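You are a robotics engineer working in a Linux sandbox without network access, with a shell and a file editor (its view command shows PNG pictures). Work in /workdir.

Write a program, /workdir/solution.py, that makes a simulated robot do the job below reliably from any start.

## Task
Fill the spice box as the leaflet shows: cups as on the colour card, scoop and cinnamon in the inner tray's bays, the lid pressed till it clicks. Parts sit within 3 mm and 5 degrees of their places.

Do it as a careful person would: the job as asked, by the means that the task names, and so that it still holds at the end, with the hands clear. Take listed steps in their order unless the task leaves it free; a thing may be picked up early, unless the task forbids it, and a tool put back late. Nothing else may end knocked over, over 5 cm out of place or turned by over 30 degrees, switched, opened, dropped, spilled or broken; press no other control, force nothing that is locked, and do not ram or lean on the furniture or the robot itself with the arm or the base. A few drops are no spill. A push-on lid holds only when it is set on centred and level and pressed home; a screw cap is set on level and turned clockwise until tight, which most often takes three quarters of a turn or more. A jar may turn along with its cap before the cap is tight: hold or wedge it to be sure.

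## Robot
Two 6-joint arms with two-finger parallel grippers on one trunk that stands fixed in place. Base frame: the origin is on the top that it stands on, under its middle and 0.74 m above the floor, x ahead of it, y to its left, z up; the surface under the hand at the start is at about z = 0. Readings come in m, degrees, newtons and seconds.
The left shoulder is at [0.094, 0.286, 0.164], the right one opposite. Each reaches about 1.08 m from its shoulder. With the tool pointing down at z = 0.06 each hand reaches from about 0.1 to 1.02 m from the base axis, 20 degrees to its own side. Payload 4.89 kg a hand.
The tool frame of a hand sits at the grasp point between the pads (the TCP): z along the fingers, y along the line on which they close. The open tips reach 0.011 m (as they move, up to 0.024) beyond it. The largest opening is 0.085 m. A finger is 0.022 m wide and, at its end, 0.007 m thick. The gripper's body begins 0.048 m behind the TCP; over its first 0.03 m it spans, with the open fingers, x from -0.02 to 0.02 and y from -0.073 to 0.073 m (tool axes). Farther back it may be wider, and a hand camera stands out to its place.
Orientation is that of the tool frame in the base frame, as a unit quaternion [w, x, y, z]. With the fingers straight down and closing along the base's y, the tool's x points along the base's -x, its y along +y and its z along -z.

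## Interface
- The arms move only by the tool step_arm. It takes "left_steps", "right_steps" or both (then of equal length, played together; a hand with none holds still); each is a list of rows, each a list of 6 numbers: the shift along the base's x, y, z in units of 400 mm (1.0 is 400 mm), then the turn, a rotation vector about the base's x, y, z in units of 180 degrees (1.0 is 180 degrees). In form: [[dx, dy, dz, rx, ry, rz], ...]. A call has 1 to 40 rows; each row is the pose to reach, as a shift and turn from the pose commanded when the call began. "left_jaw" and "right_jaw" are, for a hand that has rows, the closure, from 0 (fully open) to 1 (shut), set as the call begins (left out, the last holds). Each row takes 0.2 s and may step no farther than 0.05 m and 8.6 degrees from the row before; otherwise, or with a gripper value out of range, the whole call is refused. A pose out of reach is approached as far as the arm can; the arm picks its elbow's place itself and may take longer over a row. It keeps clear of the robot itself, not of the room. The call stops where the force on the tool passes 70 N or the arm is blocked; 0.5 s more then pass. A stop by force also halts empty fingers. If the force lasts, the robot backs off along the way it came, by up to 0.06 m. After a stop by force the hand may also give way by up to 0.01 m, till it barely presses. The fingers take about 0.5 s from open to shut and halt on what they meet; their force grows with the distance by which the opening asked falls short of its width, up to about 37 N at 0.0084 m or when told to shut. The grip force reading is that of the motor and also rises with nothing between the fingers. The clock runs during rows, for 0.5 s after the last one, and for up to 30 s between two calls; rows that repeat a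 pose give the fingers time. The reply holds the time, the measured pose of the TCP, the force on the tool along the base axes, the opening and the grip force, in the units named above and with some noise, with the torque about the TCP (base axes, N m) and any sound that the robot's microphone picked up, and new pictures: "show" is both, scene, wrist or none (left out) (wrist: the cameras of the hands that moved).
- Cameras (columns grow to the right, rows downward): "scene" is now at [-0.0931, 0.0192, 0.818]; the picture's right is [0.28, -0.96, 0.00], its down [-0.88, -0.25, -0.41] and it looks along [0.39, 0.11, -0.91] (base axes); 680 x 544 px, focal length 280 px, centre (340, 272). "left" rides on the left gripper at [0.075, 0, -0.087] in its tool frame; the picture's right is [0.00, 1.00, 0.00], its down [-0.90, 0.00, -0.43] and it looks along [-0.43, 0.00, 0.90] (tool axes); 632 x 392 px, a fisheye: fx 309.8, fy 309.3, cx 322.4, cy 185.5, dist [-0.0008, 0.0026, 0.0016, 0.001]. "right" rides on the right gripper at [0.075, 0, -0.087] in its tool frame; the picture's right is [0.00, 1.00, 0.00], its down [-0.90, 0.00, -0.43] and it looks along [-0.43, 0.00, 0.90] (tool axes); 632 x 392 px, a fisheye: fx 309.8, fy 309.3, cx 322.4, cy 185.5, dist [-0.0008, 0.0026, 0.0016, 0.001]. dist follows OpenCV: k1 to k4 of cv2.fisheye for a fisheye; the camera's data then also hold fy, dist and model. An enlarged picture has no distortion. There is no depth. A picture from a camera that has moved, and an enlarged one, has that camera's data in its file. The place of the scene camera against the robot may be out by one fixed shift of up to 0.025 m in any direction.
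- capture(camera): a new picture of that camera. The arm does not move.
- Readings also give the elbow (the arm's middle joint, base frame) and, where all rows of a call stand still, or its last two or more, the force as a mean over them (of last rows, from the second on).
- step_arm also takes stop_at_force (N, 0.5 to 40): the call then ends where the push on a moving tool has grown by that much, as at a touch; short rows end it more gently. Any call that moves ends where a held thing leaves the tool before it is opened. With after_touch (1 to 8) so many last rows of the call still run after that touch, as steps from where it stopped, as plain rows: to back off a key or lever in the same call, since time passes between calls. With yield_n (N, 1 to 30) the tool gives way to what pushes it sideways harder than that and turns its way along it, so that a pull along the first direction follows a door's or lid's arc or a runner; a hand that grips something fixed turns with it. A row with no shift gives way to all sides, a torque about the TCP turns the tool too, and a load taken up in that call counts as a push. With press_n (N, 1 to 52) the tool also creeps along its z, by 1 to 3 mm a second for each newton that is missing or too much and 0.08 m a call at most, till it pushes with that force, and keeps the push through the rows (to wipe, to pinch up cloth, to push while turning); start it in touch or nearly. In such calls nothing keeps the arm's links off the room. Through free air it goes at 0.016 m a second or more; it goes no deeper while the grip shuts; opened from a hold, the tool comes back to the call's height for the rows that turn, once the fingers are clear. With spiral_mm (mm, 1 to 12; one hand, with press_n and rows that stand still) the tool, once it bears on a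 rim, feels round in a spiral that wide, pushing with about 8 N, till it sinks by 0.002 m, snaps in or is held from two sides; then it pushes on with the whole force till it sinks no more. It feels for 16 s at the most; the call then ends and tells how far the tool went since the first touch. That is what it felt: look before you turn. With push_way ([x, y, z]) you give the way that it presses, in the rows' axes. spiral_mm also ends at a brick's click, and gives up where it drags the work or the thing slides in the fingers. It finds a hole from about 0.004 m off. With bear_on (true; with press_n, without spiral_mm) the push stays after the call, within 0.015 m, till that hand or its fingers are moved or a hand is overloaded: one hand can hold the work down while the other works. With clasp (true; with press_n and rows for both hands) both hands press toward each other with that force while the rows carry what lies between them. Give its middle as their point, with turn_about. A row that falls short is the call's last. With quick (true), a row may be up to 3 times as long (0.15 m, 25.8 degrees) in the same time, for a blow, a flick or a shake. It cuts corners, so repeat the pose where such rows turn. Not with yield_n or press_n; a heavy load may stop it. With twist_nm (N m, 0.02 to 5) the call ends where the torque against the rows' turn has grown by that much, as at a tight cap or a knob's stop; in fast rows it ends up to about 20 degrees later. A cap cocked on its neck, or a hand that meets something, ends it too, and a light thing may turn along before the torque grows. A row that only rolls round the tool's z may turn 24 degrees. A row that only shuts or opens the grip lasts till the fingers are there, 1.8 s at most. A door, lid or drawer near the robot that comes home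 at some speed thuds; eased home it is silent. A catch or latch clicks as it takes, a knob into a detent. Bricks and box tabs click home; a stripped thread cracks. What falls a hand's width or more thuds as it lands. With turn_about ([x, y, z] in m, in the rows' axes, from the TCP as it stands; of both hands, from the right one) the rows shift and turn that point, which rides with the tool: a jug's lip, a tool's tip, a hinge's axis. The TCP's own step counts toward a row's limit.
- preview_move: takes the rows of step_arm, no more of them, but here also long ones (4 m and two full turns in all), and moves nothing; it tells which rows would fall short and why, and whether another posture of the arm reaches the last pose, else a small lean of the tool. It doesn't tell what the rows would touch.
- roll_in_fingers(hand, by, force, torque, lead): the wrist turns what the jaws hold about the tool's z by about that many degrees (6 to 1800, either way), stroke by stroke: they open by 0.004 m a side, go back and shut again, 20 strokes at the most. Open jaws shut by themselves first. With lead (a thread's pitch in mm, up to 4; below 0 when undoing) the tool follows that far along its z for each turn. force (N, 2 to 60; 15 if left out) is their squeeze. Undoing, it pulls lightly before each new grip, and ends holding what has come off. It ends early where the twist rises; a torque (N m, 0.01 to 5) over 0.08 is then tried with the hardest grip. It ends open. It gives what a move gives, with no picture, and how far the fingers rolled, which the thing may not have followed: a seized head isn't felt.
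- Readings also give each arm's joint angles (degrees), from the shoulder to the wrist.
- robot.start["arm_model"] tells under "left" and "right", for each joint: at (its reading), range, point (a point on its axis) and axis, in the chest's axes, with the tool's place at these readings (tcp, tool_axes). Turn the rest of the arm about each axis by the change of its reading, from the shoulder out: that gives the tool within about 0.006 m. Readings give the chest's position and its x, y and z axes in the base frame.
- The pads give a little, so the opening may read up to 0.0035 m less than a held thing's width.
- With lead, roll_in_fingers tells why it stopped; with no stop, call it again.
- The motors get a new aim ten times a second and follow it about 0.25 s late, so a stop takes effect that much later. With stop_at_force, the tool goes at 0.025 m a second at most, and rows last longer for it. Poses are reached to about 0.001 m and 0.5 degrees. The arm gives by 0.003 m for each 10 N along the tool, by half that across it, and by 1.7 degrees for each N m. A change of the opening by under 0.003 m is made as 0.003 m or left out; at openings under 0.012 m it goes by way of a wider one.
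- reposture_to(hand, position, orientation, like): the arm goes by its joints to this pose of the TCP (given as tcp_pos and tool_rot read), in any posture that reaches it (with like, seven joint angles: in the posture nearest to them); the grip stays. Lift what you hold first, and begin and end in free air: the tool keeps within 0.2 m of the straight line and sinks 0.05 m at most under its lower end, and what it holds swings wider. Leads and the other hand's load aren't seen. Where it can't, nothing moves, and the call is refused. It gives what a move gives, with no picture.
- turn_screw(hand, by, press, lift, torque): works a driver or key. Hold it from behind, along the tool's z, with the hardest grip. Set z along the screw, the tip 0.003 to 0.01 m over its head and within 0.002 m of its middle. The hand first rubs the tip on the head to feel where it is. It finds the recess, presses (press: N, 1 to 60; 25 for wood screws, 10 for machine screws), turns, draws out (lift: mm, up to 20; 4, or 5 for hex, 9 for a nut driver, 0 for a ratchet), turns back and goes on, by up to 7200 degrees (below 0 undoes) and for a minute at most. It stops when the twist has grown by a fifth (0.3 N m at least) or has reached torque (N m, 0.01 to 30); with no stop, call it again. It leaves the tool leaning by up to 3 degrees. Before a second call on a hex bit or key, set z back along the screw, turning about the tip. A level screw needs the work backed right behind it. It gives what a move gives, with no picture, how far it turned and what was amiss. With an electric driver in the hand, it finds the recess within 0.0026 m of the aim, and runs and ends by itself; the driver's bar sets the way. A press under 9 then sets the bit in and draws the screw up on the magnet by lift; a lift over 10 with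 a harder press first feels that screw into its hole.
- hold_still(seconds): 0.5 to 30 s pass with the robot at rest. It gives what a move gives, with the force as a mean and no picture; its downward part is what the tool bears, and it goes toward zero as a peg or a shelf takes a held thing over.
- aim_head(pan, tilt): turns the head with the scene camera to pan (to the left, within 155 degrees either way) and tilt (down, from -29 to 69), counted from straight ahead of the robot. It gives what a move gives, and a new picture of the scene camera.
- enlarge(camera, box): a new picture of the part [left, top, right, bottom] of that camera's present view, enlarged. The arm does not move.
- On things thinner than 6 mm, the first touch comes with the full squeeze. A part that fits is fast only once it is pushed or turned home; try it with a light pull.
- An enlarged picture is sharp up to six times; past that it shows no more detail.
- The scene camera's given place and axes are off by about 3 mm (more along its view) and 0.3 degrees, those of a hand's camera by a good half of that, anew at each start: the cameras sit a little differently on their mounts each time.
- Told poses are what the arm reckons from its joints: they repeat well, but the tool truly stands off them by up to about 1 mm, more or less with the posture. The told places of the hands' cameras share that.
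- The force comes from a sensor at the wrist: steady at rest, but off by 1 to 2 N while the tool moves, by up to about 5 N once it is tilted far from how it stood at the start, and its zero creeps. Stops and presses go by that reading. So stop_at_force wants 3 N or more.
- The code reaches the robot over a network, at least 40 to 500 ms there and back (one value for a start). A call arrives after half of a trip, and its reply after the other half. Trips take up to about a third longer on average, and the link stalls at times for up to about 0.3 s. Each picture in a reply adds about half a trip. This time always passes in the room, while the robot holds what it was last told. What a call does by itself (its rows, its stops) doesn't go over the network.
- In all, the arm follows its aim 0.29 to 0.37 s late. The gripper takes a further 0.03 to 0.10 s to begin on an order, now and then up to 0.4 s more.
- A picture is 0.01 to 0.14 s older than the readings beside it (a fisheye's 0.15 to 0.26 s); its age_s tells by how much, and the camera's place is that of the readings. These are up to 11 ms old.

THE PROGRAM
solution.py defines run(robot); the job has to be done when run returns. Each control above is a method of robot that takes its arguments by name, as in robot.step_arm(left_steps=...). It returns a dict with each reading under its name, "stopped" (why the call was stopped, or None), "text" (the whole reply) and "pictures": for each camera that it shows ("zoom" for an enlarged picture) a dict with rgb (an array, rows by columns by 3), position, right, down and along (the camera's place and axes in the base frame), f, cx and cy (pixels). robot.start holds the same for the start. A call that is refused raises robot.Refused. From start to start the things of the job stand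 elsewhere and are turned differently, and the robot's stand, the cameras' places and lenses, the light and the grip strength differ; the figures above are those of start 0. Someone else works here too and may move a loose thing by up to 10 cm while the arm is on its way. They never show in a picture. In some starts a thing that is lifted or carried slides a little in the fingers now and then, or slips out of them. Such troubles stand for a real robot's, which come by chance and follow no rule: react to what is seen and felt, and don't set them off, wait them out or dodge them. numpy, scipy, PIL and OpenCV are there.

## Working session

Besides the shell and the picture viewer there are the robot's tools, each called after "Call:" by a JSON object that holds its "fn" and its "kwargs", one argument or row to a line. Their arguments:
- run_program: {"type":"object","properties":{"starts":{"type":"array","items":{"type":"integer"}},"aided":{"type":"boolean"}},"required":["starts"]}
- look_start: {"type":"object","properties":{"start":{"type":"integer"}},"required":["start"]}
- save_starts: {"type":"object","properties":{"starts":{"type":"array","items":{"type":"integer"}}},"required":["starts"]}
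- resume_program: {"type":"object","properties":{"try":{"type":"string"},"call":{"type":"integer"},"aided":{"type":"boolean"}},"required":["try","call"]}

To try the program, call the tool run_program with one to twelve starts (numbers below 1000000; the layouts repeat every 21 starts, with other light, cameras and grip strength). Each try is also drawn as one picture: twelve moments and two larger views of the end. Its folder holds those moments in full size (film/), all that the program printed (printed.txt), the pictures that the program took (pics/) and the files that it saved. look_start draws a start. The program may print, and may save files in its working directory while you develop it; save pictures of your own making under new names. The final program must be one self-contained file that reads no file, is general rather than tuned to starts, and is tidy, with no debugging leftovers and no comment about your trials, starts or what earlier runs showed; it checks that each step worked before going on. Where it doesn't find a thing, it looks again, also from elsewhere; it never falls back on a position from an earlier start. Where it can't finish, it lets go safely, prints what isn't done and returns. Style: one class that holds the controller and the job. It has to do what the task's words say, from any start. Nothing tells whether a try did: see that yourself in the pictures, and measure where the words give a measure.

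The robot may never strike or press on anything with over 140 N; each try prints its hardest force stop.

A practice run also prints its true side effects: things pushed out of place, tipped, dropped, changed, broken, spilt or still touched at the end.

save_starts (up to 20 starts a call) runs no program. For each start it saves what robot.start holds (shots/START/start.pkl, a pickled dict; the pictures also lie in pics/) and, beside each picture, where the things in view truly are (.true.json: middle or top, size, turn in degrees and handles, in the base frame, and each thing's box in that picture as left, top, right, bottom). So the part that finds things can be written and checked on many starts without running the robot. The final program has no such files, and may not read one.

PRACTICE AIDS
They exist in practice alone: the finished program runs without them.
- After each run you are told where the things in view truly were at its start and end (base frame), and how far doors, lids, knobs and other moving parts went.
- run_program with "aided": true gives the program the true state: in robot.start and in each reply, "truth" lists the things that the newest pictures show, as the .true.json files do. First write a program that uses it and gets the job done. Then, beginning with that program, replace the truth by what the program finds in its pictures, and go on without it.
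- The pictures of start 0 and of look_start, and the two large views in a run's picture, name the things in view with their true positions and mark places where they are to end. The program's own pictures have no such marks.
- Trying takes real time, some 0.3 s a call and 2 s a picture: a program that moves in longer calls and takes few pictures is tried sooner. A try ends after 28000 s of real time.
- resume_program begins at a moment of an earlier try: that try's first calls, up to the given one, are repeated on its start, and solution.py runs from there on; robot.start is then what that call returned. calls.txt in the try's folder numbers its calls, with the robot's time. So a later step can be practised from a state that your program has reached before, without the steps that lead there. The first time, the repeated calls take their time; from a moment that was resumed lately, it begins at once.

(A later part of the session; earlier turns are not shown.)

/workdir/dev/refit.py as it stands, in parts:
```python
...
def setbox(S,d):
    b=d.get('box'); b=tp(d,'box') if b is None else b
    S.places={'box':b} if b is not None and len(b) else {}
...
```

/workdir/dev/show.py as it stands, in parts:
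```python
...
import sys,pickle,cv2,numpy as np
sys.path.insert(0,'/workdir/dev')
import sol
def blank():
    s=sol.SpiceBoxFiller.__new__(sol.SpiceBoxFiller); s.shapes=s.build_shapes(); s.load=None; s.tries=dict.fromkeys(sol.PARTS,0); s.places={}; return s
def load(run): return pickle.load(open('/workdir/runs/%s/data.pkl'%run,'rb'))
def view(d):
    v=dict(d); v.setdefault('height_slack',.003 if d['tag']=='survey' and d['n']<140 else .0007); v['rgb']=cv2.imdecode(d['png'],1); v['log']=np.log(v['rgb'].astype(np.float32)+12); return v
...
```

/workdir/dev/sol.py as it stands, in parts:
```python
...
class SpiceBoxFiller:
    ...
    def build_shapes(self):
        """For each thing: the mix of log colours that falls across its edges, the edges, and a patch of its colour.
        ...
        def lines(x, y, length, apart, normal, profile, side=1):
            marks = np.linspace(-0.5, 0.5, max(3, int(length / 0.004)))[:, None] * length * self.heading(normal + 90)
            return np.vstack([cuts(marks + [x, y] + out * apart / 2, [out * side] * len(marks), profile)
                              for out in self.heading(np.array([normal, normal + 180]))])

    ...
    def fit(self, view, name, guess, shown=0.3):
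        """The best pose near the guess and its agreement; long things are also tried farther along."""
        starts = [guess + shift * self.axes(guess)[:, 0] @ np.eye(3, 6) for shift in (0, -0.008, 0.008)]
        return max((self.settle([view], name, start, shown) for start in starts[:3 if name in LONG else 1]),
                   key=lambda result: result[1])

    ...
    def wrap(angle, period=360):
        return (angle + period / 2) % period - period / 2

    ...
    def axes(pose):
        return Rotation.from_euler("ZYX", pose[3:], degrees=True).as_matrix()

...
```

View /workdir/pics/scoopfit.png

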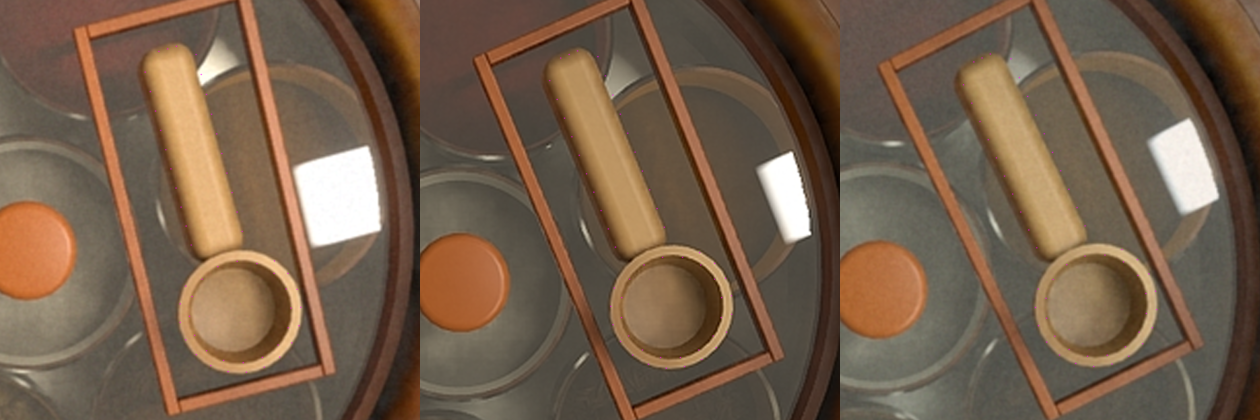

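```bash
cd /workdir; cat > dev/t_scoop.py <<'E'
import sys,glob,os,pickle,importlib.util; sys.path.insert(0,'/workdir/dev')
import show,refit,numpy as np,sol,types
from multiprocessing import Pool
np.set_printoptions(precision=2,suppress=True,linewidth=200)
NAME=sys.argv[1]
if not os.path.exists('/tmp/%s.pkl'%NAME):
    C=[]; S=show.blank()
    for g in ('022_*','024_*','026_*'):
        for p in sorted(glob.glob('/workdir/runs/'+g)):
            seen=set()
            for d in show.load(os.path.basename(p))[::-1]:
                F={f[1]:f for f in d['fits']}; t=refit.tp(d,NAME)
                if NAME not in F or t is None or t[4]>1 or np.linalg.norm((F[NAME][4]-t)[:3])>.006: continue
                k=F[NAME][0]+('Z' if d.get('model')!='fisheye' else '')+('B' if t[2]>.02 else '')
                if k in seen: continue
                seen.add(k); ref=np.zeros(6)
                if k=='inspectZB':
                    v=show.view(d); refit.setbox(S,d); ref=np.mean([S.fit(v,h,F[h][2],.45)[0]-refit.tp(d,h) for h in('tray','box') if h in F],0)
                C.append((k,d,F[NAME],t,ref))
    pickle.dump(C,open('/tmp/%s.pkl'%NAME,'wb'))
C=pickle.load(open('/tmp/%s.pkl'%NAME,'rb')); V=[show.view(c[1]) for c in C]; src=open('/workdir/dev/sol.py').read()
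def ev(var):
    s=src
    for a,b in var: assert a in s,a; s=s.replace(a,b)
    m=types.ModuleType('m'); exec(s,m.__dict__); S=m.SpiceBoxFiller.__new__(m.SpiceBoxFiller); S.shapes=S.build_shapes(); A={}
    for (k,d,f,t,ref),v in zip(C,V):
        refit.setbox(S,d); p,q=S.fit(v,NAME,f[2],f[3]); e=(p-t-ref)[:3]*1e3@S.axes([0,0,0,t[3],0,0])
        A.setdefault(k,[]).append([e[0],e[1],S.wrap(p[3]-t[3],180),q])
    return str([b for a,b in var])+''.join('\n   %-12s n%d mean %s std %s qmin %.2f'%(k,len(a),np.mean(a,0),np.std(a,0)[:3],np.min(a,0)[3]) for k,a in sorted(A.items()) if k in KEYS)
exec(open(sys.argv[2]).read())
with Pool(8) as P:
    for r in P.map(ev,VARS): print(r)
E
cat > /tmp/v1.py <<'E'
KEYS=('inspectZB','findZ','pick','check_loadB','check_load')
M='"scoop": ((-0.5, 1.3, 0)'; H='lines(0.0135, 0, 0.040, 0.011, 90, [(0, 0.011), (0, 0.006)])'
VARS=[[],[(M,'"scoop": ((0.3, 1.3, -1.0)')],[(H,'lines(0.0135, 0, 0.040, 0.010, 90, [(0, 0.013)])')],[(H,'lines(0.0135, 0, 0.040, 0.0095, 90, [(0, 0.0135)])'),('count=16, x=-0.0235','count=32, x=-0.0235')]]
E
nproc; python dev/t_scoop.py scoop /tmp/v1.py
```

```text
2
[]
   check_load   n30 mean [-0.05  0.24 -0.74  0.63] std [1.41 1.44 2.05] qmin 0.30
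   check_loadB  n18 mean [-0.83 -1.36  0.43  0.56] std [1.25 1.46 1.66] qmin 0.13
   findZ        n36 mean [ 0.48 -0.06  0.1   0.96] std [1.48 1.12 0.58] qmin 0.69
   inspectZB    n24 mean [-0.08 -1.1  -1.13  0.87] std [0.37 0.4  0.37] qmin 0.79
   pick         n30 mean [-0.27  0.15  0.04  0.9 ] std [0.79 0.84 0.43] qmin 0.76
['"scoop": ((0.3, 1.3, -1.0)']
   check_load   n30 mean [ 0.18  0.24 -0.16  0.59] std [1.3  0.88 1.54] qmin 0.30
   check_loadB  n18 mean [0.4  0.1  0.09 0.52] std [2.56 0.66 1.71] qmin 0.38
   findZ        n36 mean [ 0.54 -0.04  0.11  0.92] std [1.6  1.15 0.56] qmin 0.73
   inspectZB    n24 mean [ 0.05 -0.73 -0.08  0.99] std [0.36 0.37 0.31] qmin 0.93
   pick         n30 mean [-0.31  0.13  0.08  0.83] std [0.85 0.84 0.47] qmin 0.58
['lines(0.0135, 0, 0.040, 0.010, 90, [(0, 0.013)])']
   check_load   n30 mean [ 0.78  0.59 -0.72  0.58] std [1.47 1.42 2.07] qmin 0.24
   check_loadB  n18 mean [ 0.5  -1.12  0.18  0.55] std [2.8  1.41 1.32] qmin 0.12
   findZ        n36 mean [0.51 0.04 0.3  0.86] std [1.54 1.17 0.85] qmin 0.60
   inspectZB    n24 mean [-0.07 -0.48  0.35  0.94] std [0.36 0.39 0.29] qmin 0.83
   pick         n30 mean [-0.27  0.19  0.14  0.73] std [0.78 1.02 1.14] qmin 0.58
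['lines(0.0135, 0, 0.040, 0.0095, 90, [(0, 0.0135)])', 'count=32, x=-0.0235']
   check_load   n30 mean [1.06 0.12 0.1  0.54] std [1.38 1.33 1.86] qmin 0.16
   check_loadB  n18 mean [ 0.11 -1.45  0.97  0.5 ] std [2.43 2.11 2.75] qmin 0.09
   findZ        n36 mean [0.53 0.01 0.23 0.84] std [1.58 1.24 1.03] qmin 0.76
   inspectZB    n24 mean [-0.04 -0.33  0.66  0.98] std [0.37 0.38 0.32] qmin 0.90
   pick         n30 mean [-0.28  0.36  0.56  0.79] std [0.78 1.18 1.55] qmin 0.63
```

```bash
cd /workdir; ls; ls dev runs | head -120; wc dev/sol.py
```

```text
dev
pics
runs
shots
solution.py
start0
dev:
aided1.py
bias.py
build.sh
collect.py
common.py
crop.py
cups.py
drill.py
ds.py
exp
exp.py
hook.py
inject.py
mont.py
mot.py
per.py
pole.py
recs.py
refit.py
rel.py
show.py
sol.py
sol_v1.py
sol_v2.py
sol_v3.py
t_askew.py
t_box.py
t_box2.py
t_cand.py
t_col.py
t_find.py
t_find2.py
t_lag.py
t_q.py
t_rel.py
t_s.py
t_scoop.py
t_vis.py
truth.py
vis.py
x_track.py

runs:
002_start1
003_start0
004_start0
005_start0
006_start0
007_start0
007_start1
007_start12
008_start0
009_start0
010_start0
011_start12
012_start0
013_start3
014_start1
014_start15
014_start8
014_start9
015_start1
016_start0
017_start0
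017_start1
017_start12
017_start2
017_start3
017_start8
018_start3
019_start0
019_start1
019_start10
019_start11
019_start12
019_start3
019_start4
019_start5
019_start6
019_start7
019_start8
019_start9
020_start0
020_start1
020_start10
020_start11
020_start13
020_start14
020_start15
020_start16
020_start5
020_start7
020_start8
020_start9
021_start0
022_start1
022_start10
022_start11
022_start23
022_start24
022_start25
022_start27
022_start33
022_start38
022_start39
022_start40
022_start9
023_start25
023_start42
023_start44
023_start45
023_start47
023_start49
023_start50
023_start55
023_start56
023_start57
023_start58
023_start59
  936  5971 51533 dev/sol.py
```

```bash
cd /workdir; sed -n 1,480p dev/sol.py
```

```text
"""Fills the spice box as its leaflet and colour card show, and presses the lid shut.

A pose is [x, y, z, yaw, pitch, roll] in metres and degrees, in the base frame.  A thing's pose is
that of the middle of its foot, with x along its length.  A hand's pose is that of its TCP; its
angles are zero with the fingers straight down and the camera toward the robot, and its pitch is
called lean.
"""
import cv2
import numpy as np
from scipy import ndimage
from scipy.spatial.transform import Rotation

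# The job, in the leaflet's order.  Each cup's bearing in the ring is that on the colour card.
CUPS = {"salt": None, "cardamom": -60, "chilli": -120, "turmeric": 180, "cumin": 120, "coriander": 60, "mustard": 0}
PARTS = [*CUPS, "tray", "cinnamon", "scoop", "lid"]
THINGS = ["box", *PARTS]
RING_RADIUS, BAY_OFFSET = 0.059, 0.0422
BOX_RADIUS, BOX_HEIGHT = 0.092, 0.074
SEAT = {"box": 0.0, "cup": 0.004, "tray": 0.042, "cinnamon": 0.045, "scoop": 0.045, "lid": 0.063}
HOLDERS = {"cup": "box", "cinnamon": "tray", "scoop": "tray"}
SYMMETRY = {"tray": 180, "cinnamon": 180, "scoop": 360}
LONG = ("cinnamon", "scoop")
COVERS = ("tray", "lid")

# The room that things take up, as upright cylinders: (place along the thing, radius, height).
BULK = {
    "box": [(0, 0.093, BOX_HEIGHT)],
    "cup": [(0, 0.028, 0.038)],
    "tray": [(0, 0.087, 0.008), (0, 0.0105, 0.027)],
    "cinnamon": [(x, 0.014, 0.019) for x in (-0.026, 0, 0.026)],
    "scoop": [(x, 0.014, 0.014) for x in (-0.0235, 0, 0.0235)],
    "lid": [(0, 0.097, 0.016), (0, 0.014, 0.040)],
}

# Grips: the opening on the thing, the opening to come and go with, the opening asked for to hold,
# the fingertips' height over the thing's foot, the pads' bite, and for long things the hand's turn
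# and place on them.  A thing goes into the box by its first grip; the second serves to bring it out
# of a tight spot.  Cups stand too close in the box for anything but fingers spread inside them.
# These reach almost to the spice, so they let go a little higher, lest they drag it as they shut.
SPREAD = dict(width=0.030, free=0.008, hold=0.030, tips=0.0247, bite=0, spare=0.0018)
GRIPS = {
    "cup": [SPREAD, dict(width=0.054, free=0.070, hold=0.047, tips=0.010, bite=0.012)],
    "tray": [dict(width=0.021, free=0.033, hold=0.011, tips=0.011, bite=0.008)],
    "cinnamon": [dict(width=0.072, free=0.084, hold=0.063, tips=0.0068, bite=0.004, turn=90),
                 dict(width=0.020, free=0.032, hold=0.011, tips=0.002, bite=0.003, turn=0)],
    "scoop": [dict(width=0.012, free=0.023, hold=0.0, tips=0.0064, bite=0.003, turn=0, along=0.005),
              dict(width=0.074, free=0.085, hold=0.065, tips=0.005, bite=0.003, turn=90)],
    "lid": [dict(width=0.028, free=0.042, hold=0.018, tips=0.021, bite=0.010)],
}

# Colours against that of the table: log red/green, log green/blue, log green.
TINT = np.array([[1, 0, 0], [-1, 1, 1], [0, -1, 0]], np.float32)
TINT_SCATTER = np.float32([0.06, 0.10, 0.40])
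COLOURS = {
    "salt": (-0.28, -0.22, 0.77), "cardamom": (-0.41, 0.34, 0.12), "chilli": (0.75, -0.10, -0.60),
    "turmeric": (0.06, 1.05, 0.36), "cumin": (0.0, 0.10, -0.29), "coriander": (-0.13, 0.12, 0.30),
    "mustard": (-0.20, -0.22, -0.68), "cinnamon": (0.20, 0.13, -0.12), "scoop": (-0.08, 0.10, 0.65),
    "table": (0, 0, 0),
}
CELL = 0.002

# The robot.  A finger's back is FINGER_THICKNESS from its pad at FINGER_RISE over its tip.
HANDS = ("left", "right")
OTHER = {"left": "right", "right": "left"}
DOWN = np.diag([-1.0, 1.0, -1.0])
EYE, SIGHT = np.array([0.075, 0, -0.087]), np.array([-0.326, 0, 0.946])
OPEN = 0.085
FINGER_RISE = np.array([0, 0.006, 0.008, 0.016, 0.026, 0.033, 0.040, 0.055, 0.070])
FINGER_THICKNESS = np.array([0.007, 0.007, 0.012, 0.013, 0.014, 0.017, 0.024, 0.035, 0.045])
WRIST, WRIST_NEAREST, WRIST_FARTHEST = 0.242, 0.236, 0.86
MAST = np.array([-0.13, 0])
CRUISE = 0.14
PARKED = {"left": np.array([-0.03, 0.91, 0.30, 70, 0, 0]), "right": np.array([0.40, -0.40, 0.30, 0, 0, 0])}
LOOKOUTS = [(0.20, -0.45), (0.42, -0.36), (0.40, -0.08), (0.15, -0.19),
            (0.13, 0.17), (0.40, 0.15), (0.22, 0.38), (0.42, 0.45), (0.20, 0.60)]


class SpiceBoxFiller:
    def __init__(self, robot):
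        self.robot = robot
        self.reply = robot.start
        self.base = {hand: np.array(robot.start["arm_model"][hand]["point"][0][:2]) for hand in HANDS}
        self.shapes = self.build_shapes()
        self.mount = {}
        self.places = {}
        self.hand = None
        self.load = None
        self.clicked = False
        self.latest = None
        self.tries = dict.fromkeys(PARTS, 0)
        self.balks = []

    # ------------------------------------------------------------------ the job

    def run(self):
        try:
            self.survey()
            while not self.clicked:
                name = next((part for part in PARTS if not self.in_place(part)), None)
                self.tries[name or "lid"] += 1
                if self.tries[name or "lid"] > 9:
                    raise RuntimeError(f"the {name or 'lid'} will not go to its place")
                if name:
                    self.transfer(name)
                else:
                    self.press_lid()
            print("The spice box is filled and its lid has clicked shut.")
        except (RuntimeError, self.robot.Refused) as trouble:
            undone = [part for part in PARTS if part == "lid" or not self.in_place(part)]
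            print(f"Stopped: {trouble}. Not done: {', '.join(undone)}.")
        self.withdraw()

    def withdraw(self):
        if self.load:
            self.set_aside()
        if self.hand:
            self.park(self.hand)

    def goal(self, name):
        box = self.places["box"]
        goal = np.array([*box[:2], SEAT[self.kind(name)], 90, 0, 0])
        if CUPS.get(name) is not None:
            goal[:2] += RING_RADIUS * self.heading(CUPS[name])
        elif name in LONG and self.in_box("tray"):
            tray = self.places["tray"]
            goal[3] = -90 + self.wrap(tray[3] - 90, 180)
            goal[:2] = tray[:2] + BAY_OFFSET * self.heading(goal[3] + (90 if name == "cinnamon" else -90))
        return goal

    def in_box(self, name):
        return (name in self.places and "box" in self.places
                and np.hypot(*(self.places[name] - self.places["box"])[:2]) < BOX_RADIUS)

    def grounded(self, name, pose):
        """The pose upright, at the height at which the thing would stand there."""
        inside = "box" in self.places and np.hypot(*(pose - self.places["box"])[:2]) < BOX_RADIUS
        return np.r_[pose[:2], SEAT[self.kind(name)] * inside, pose[3], 0, 0]

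    def askew(self, name):
        """Whether the thing is tilted or lies on something that is not its seat."""
        off = self.places[name] - self.grounded(name, self.places[name])
        return abs(off[2]) > 0.004 or self.tilt(off) > 4

    def covered(self, name):
        covers = {"cup": COVERS, "lid": ()}.get(self.kind(name), ("lid",))
        return self.in_box(name) and any(self.in_box(cover) for cover in covers)

    def in_place(self, name):
        if not self.in_box(name) or self.askew(name):
            return False
        miss = self.places[name] - self.goal(name)
        turned = abs(self.wrap(miss[3], SYMMETRY[name])) if name in SYMMETRY else 0
        shift, turn = (0.0018, 2.5) if name == self.latest and self.tries[name] < 4 else (0.0026, 4.0)
        return self.covered(name) or (np.hypot(*miss[:2]) <= shift and turned <= turn)

    def transfer(self, name):
        """Moves a part to its place, or else to a spot from which it can be taken there."""
        self.latest = name
        way = None if self.askew(name) else self.choose(self.ways(name, self.places[name], self.goal(name)))
        spot, (hand, grip, take, leave) = (None, way) if way else self.stopover(name)
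        if not (self.pick(name, grip, take) and self.place(leave, spot)):
            self.balks.append(self.attempt(name, hand, take))
            if name in COVERS or not self.in_box(name):
                self.locate(name)
        if not (name in COVERS and self.askew(name)):
            self.inspect()

    def pick(self, name, grip, take):
        hand, planned = self.hand, self.places[name].copy()
        top = planned[2] + BULK[self.kind(name)][-1][2]
        landmark = HOLDERS.get(self.kind(name), name) if self.in_box(name) else name
        hover = self.raised(take, max(top + 0.012, 0.048) + self.tip(grip["free"]))
        if not (self.travel(hand, hover, opening=grip["free"]) and self.follow(self.picture(), landmark)
                and self.lower(self.carried(take, planned, self.places[name])) < 0.002):
            return False
        self.set_opening(grip["hold"])
        self.load = dict(name=name, grip=grip, hand=self.pose(hand), thing=self.places[name].copy())
        if abs(self.opening() - grip["width"]) > 0.005:
            self.let_go()
            return False
        self.check_load(self.picture())
        return True

    def place(self, leave, spot):
        """Carries the load to its place, or to a spot on the table, and lets it go there."""
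        name = self.load["name"]
        holder = HOLDERS.get(self.kind(name)) if spot is None else None
        for _ in range(3):
            if not self.carry(self.carried(self.load["hand"], self.load["thing"], self.target(name, leave, spot))):
                break
            view = self.picture()
            if not self.check_load(view) or (holder and not self.follow(view, holder)):
                break
            if self.set_down(self.target(name, leave, spot)):
                return True
        self.set_aside()
        return False

    def target(self, name, leave, spot):
        """Where the load is to stand, turned so that the hand's yaw comes nearest to the planned one."""
        target = self.goal(name) if spot is None else spot.copy()
        yaw = self.load["thing"][3] + leave[3] - self.load["hand"][3]
        target[3] = yaw + self.wrap(target[3] - yaw, SYMMETRY[name]) if name in SYMMETRY else yaw
        return target

    def carry(self, leave):
        """Takes the load over the hand's pose leave, just high enough to clear the box."""
        hand, start = self.hand, self.pose(self.hand)
        overhang = self.load["hand"][2] - self.load["thing"][2] + 0.1 * np.radians(self.tilt(self.load["thing"]))
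        height = BOX_HEIGHT + 0.016 + overhang
        lifted = start + [0, 0, np.clip(height - start[2], 0, 0.012), 0, 0, 0]
        above = np.r_[leave[:2], height, leave[3:]]
        return self.move(hand, [lifted], 0.006) and self.travel(hand, above, height, pace=0.028)

    def check_load(self, view):
        """Tells whether the load is in the fingers, and notes how it sits there if enough of it shows.

        Spread fingers centre a cup, which counts as much as the picture does.
        """
        hand, load = self.pose(self.hand), self.load
        expected = self.carried(load["thing"], load["hand"], hand)
        seen, agreement = self.fit(view, load["name"], expected, 0.45)
        if agreement >= 0.65:
            middle = (seen[:2] + hand[:2]) / 2 if load["grip"] is SPREAD else seen[:2]
            load.update(hand=hand, thing=np.r_[middle, expected[2], seen[3], expected[4:]])
        return agreement >= 0.42 if load["grip"] is SPREAD else not self.dropped()

    def dropped(self):
        """Whether pinching fingers have shut on nothing."""
        return self.load["grip"] is not SPREAD and self.opening() < self.load["grip"]["hold"] + 0.002

    def set_down(self, target):
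        """Lets the load go at the target, unless it touches something too early."""
        hand, load = self.hand, self.load
        leeway = 0.007 if target[2] else 0.025
        leave = self.carried(load["hand"], load["thing"], target) + [0, 0, load["grip"].get("spare", 0), 0, 0, 0]
        self.move(hand, [np.r_[leave[:2], self.pose(hand)[2] - 0.006, leave[3:]]], 0.004)
        if self.lower(leave) > leeway or self.dropped():
            return False
        self.places[load["name"]] = target
        self.let_go()
        return True

    def let_go(self):
        self.set_opening(self.load["grip"]["free"])
        self.load = None
        self.rise(self.hand)

    def set_aside(self):
        """Frees the hand: puts the load, if it is still there, on a free spot near where it came from."""
        hand, load, name = self.hand, self.load, self.load["name"]
        for spot in self.free_spots(name, self.places[name])[:20]:
            leave = self.carried(load["hand"], load["thing"], spot)
            if (not self.dropped() and self.in_reach(hand, leave) and self.can_visit(hand, leave)
                    and self.carry(leave) and self.set_down(spot)):
                return
        if not self.dropped():
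            self.lower(self.pose(hand) * [1, 1, 0, 1, 1, 1])
        self.places[name] = self.grounded(name, self.carried(load["thing"], load["hand"], self.pose(hand)))
        self.let_go()

    def press_lid(self):
        """Presses on the knob with the shut fingers, harder each time, till the lid clicks."""
        hand, lid = self.hand, self.places["lid"]
        knob = np.array([*lid[:2], SEAT["lid"] + BULK["lid"][1][2] + self.tip(0), self.pose(hand)[3], 0, 0])
        self.travel(hand, knob + [0, 0, 0.02, 0, 0, 0], opening=0)
        early = self.lower(knob - [0, 0, 0.004, 0, 0, 0]) - 0.004
        if self.reply["stopped"] and early < 0.004:
            for force in (25, 38, 52):
                if not self.clicked:
                    self.step(hand, [[0] * 6] * 10, press_n=force)
        self.rise(hand, CRUISE + 0.03)
        if not self.clicked:
            self.locate("lid")
            self.transfer("lid")

    # ------------------------------------------------------------------ planning

    def grasp(self, grip, thing, yaw, lean):
        slant = np.radians(lean)
        height = grip["tips"] + grip["bite"] * np.cos(slant) + 0.011 * abs(np.sin(slant))
        touch = np.r_[thing[:2] + grip.get("along", 0) * self.heading(thing[3]), thing[2] + height, yaw, lean, 0]
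        pose = self.backed(touch, self.tip(min(grip["width"], grip["free"])) - grip["bite"])
        return self.carried(pose, np.r_[thing[:4], 0, 0], thing) if self.tilt(thing) else pose

    def hand_points(self, pose, opening):
        reach = self.tip(opening)
        corners = np.vstack([
            np.c_[np.where(FINGER_RISE < 0.03, 0.0115, 0.0135), opening / 2 + FINGER_THICKNESS, reach - FINGER_RISE],
            [[0.0115, opening / 2, reach], [0.02, opening / 2 + 0.014, reach - 0.039], [0.02, 0.073, -0.048],
             [0.02, 0.04, -0.048], [0.04, 0.03, -0.08], [0.045, 0.045, -0.15]]])
        points = np.vstack([corners * [x, y, 1] for x in (-1, 0, 1) for y in (-1, 1)]
                           + [EYE + [x, y, 0.015] for x in (-0.015, 0.025) for y in (-0.025, 0.025)])
        return points @ (self.axes(pose) @ DOWN).T + pose[:3]

    def cylinders(self, names):
        """The robot's posts and the named things as rows of x, y, radius and top."""
        rows = [[*base, 0.08, 0.25] for base in self.base.values()] + [[0, 0, 0.06, 1.0]]
        for name in names:
            pose = self.places[name]
            rows += [[*pose[:2] + along * self.heading(pose[3]), radius, pose[2] + height]
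                     for along, radius, height in BULK[self.kind(name)]]
        return np.array(rows)

    def awkwardness(self, hand, pose, opening, obstacles, margin):
        """Grows as the hand nears other things or leans; infinite where it cannot go with that margin to the box."""
        if not self.in_reach(hand, pose):
            return np.inf
        points = self.hand_points(pose, opening)
        beside = np.linalg.norm(points[:, None, :2] - obstacles[:, :2], axis=2) - obstacles[:, 2]
        gaps = np.maximum(beside, points[:, 2:] - obstacles[:, 3]).min(0)
        wall = np.abs(np.linalg.norm(points[:, :2] - self.places["box"][:2], axis=1) - BOX_RADIUS) - 0.001
        gaps = np.r_[gaps, np.maximum(wall, points[:, 2] - BOX_HEIGHT).min() - margin]
        if gaps.min() < 0.001:
            return np.inf
        out = pose[:2] - self.base[hand]
        twist = abs(self.wrap(pose[3] - self.bearing(out)))
        cramped = np.interp(np.hypot(*out), [0.20, 0.26], [0.4, 0.03])
        return 30 * np.exp(-gaps / 0.006).sum() + 0.5 * self.tilt(pose) + cramped * twist

    def ways(self, name, start, end):
        """Ways to bring a thing from start to end, best first, as (hand, grip, take, leave)."""
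        others = [other for other in self.places if other not in (name, "box")]
        grips = GRIPS[self.kind(name)][:1 if end[2] > 0 or (name in CUPS and start[2] > 0) else 2]
        found = []
        for hand in HANDS:
            if any(pose[2] == 0 and np.hypot(*(pose[:2] - self.base[OTHER[hand]])) < 0.3 for pose in (start, end)):
                continue
            for rank, grip in enumerate(grips):
                obstacles = self.cylinders([other for other in others if not (grip is SPREAD and other in CUPS)])
                opening = max(grip["free"], grip["width"])
                yaws = start[3] + grip["turn"] + np.array([0, 180]) if "turn" in grip else np.arange(-180, 180, 15)
                turns = end[3] - start[3] + np.arange(0, 360, SYMMETRY[name]) if name in SYMMETRY else np.arange(0, 360, 15)
                for lean in [0] if grip is SPREAD else range(0, 41, 5):
                    leave_costs = {}
                    for yaw in yaws:
                        take = self.unwound(hand, self.grasp(grip, start, yaw, lean))
                        cost = (self.awkwardness(hand, take, opening, obstacles, 0 if start[2] else 0.002) + 30 * rank
                                + 40 * (hand != self.hand) + 60 * self.balks.count(self.attempt(name, hand, take)))
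                        for turn in turns if cost < np.inf else ():
                            key = round(yaw + turn) % 360
                            if key not in leave_costs:
                                leave = self.unwound(hand, self.grasp(grip, end, yaw + turn, lean))
                                leave_costs[key] = leave, self.awkwardness(hand, leave, opening, obstacles, 0.002)
                            leave, more = leave_costs[key]
                            if more < np.inf:
                                found.append((cost + more + 0.03 * abs(leave[3] - take[3]), (hand, grip, take, leave)))
        return [way for _, way in sorted(found, key=lambda entry: entry[0])]

    @staticmethod
    def attempt(name, hand, take):
        """What tells one way of taking a thing from another."""
        return name, hand, round(take[3] / 15), round(take[4] / 5)

    def choose(self, ways, previews=24):
        """The first of the ways that the arm can really go."""
        refused = set()
        for hand, grip, take, leave in ways:
            if len(refused) >= previews:
                break
            if (hand, *take) in refused or (hand, *leave) in refused:
                continue
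            self.use(hand)
            if not self.can_visit(hand, take):
                refused.add((hand, *take))
            elif not self.can_visit(hand, take, leave):
                refused.add((hand, *leave))
            else:
                return hand, grip, take, leave
        return None

    def free_spots(self, name, near):
        """Poses on the open table, a little way from near, that leave room round the thing; nearest first."""
        obstacles = self.cylinders([other for other in self.places if other != name])
        size = max(abs(along) + radius for along, radius, _ in BULK[self.kind(name)])
        spots = np.mgrid[0.08:0.47 - size:0.02, -0.44:0.62:0.02].reshape(2, -1).T
        room = np.linalg.norm(spots[:, None] - obstacles[:, :2], axis=2) - obstacles[:, 2] - size
        spots = spots[(room.min(1) > 0.025) & (room[:, :2].min(1) > 0.18 - size) & (np.hypot(*(spots - near[:2]).T) > 0.06)]
        return [np.array([*spot, 0, near[3], 0, 0]) for spot in sorted(spots, key=lambda spot: np.hypot(*(spot - near[:2])))]

    def stopover(self, name):
        """A spot on the table from which the part can go to its place, and a way to bring it there."""
        start, chances = self.places[name], 8
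        for spot in self.free_spots(name, start):
            spot[3] += 45 * (chances % 3 - 1) * (name in SYMMETRY)
            if self.ways(name, spot, self.goal(name)):
                way = self.choose(self.ways(name, start, spot))
                if way is not None:
                    return spot, way
                chances -= 1
                if not chances:
                    break
        raise RuntimeError(f"no hand can get at the {name}")

    # ------------------------------------------------------------------ looking

    def survey(self, near=None):
        """Looks over the table, first from high up and then from closer, till every thing is found."""
        points = LOOKOUTS if near is None else sorted(LOOKOUTS, key=lambda point: np.hypot(*(point - near[:2])))
        for distance, shift in ((0.38, (0, 0)), (0.27, (-0.06, 0.06)), (0.27, (0.07, -0.07))):
            for point in points:
                missing = [name for name in THINGS if name not in self.places]
                if not missing:
                    return
                view = self.look(HANDS[point[1] < 0], np.array([*np.add(point, shift), 0]), distance)
                for name in missing if view else ():
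                    self.find(view, name)
        missing = [name for name in THINGS if name not in self.places]
        if missing:
            raise RuntimeError(f"the {' and the '.join(missing)} cannot be found")

    def locate(self, name):
        """Finds a thing anew: where it was last, and failing that anywhere."""
        last = self.places[name]
        contents = self.contents() if name == "box" else []
        del self.places[name]
        if name in (*COVERS, *LONG):
            self.find_fallen(name, last)
        elif view := self.look(self.hand, last[:3] + [0, 0, 0.03], 0.25):
            self.find(view, name)
        self.survey(last)
        for part in contents:
            self.places[part][:2] += self.places["box"][:2] - last[:2]

    def contents(self):
        return [part for part in PARTS if self.in_box(part)]

    def note(self, name, pose):
        """Sets a thing's pose; what it holds goes with it."""
        for part in self.contents():
            if name in ("box", HOLDERS.get(self.kind(part))):
                self.places[part][:2] += pose[:2] - self.places[name][:2]
        self.places[name] = pose

    def follow(self, view, name):
        """Measures a thing where it was last seen; tells whether it is still there."""
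        seen = self.measure(view, name, self.places[name], 0.45)
        if seen is not None:
            self.note(name, seen)
        return seen is not None

    def inspect(self):
        """Measures the box and all that shows in it."""
        view = self.look_into_box()
        for name in [name for name in ["box", *self.contents()] if not self.covered(name)]:
            if not (view and self.follow(view, name)):
                self.locate(name)
                view = self.look_into_box()

    def calibrate(self):
        """Finds how the camera truly sits on the hand, from the box's rim seen from three sides."""
        hand = self.hand
        for _ in range(3):
            box = self.places["box"]
            facing = self.bearing(box[:2] - self.base[hand])
            views = [self.look_into_box(facing + turn + np.array([0, -20, 20, -40, 40])) for turn in (-100, 100, 0)]
            views = [view for view in views if view]
            start = np.r_[np.zeros(6), box[:2]]
            state, slack = start.copy(), np.array([0.002, 0.002, 0.004] + [0.003] * 3 + [0.05] * 2)
            for reach in (0.009, 0.005, 0.002, 0.0015) if len(views) > 1 else ():
                terms = []
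                for view in views:
                    view = self.remounted(view, state[:6])
                    points, planes, misses, strength = self.trace(view, "box", np.r_[state[6:], box[2:]], reach)
                    swing = np.cross(planes, points - view["position"])
                    terms.append(np.c_[-planes @ view["tool"], swing @ view["tool"], planes[:, :2], misses, strength])
                terms = np.vstack(terms)
                state += self.solve(terms[:, :8], terms[:, 8], terms[:, 9], state - start, slack, reach)
            box = np.r_[state[6:], box[2:]]
            fits = [self.measure(self.remounted(view, state[:6]), "box", box) for view in views]
            if len(views) > 1 and all(seen is not None and np.abs(seen - box)[:2].max() < 0.0015 for seen in fits):
                self.mount[hand] = state[:6]
                self.note("box", box)
                return
            self.locate("box")
        raise RuntimeError("the box cannot be measured")

    def look_into_box(self, yaws=None):
        view = self.look(self.hand, self.places["box"][:3] + [0, 0, BOX_HEIGHT], 0.23, yaws)
        return view and self.closer(view, "box", self.places["box"])
```

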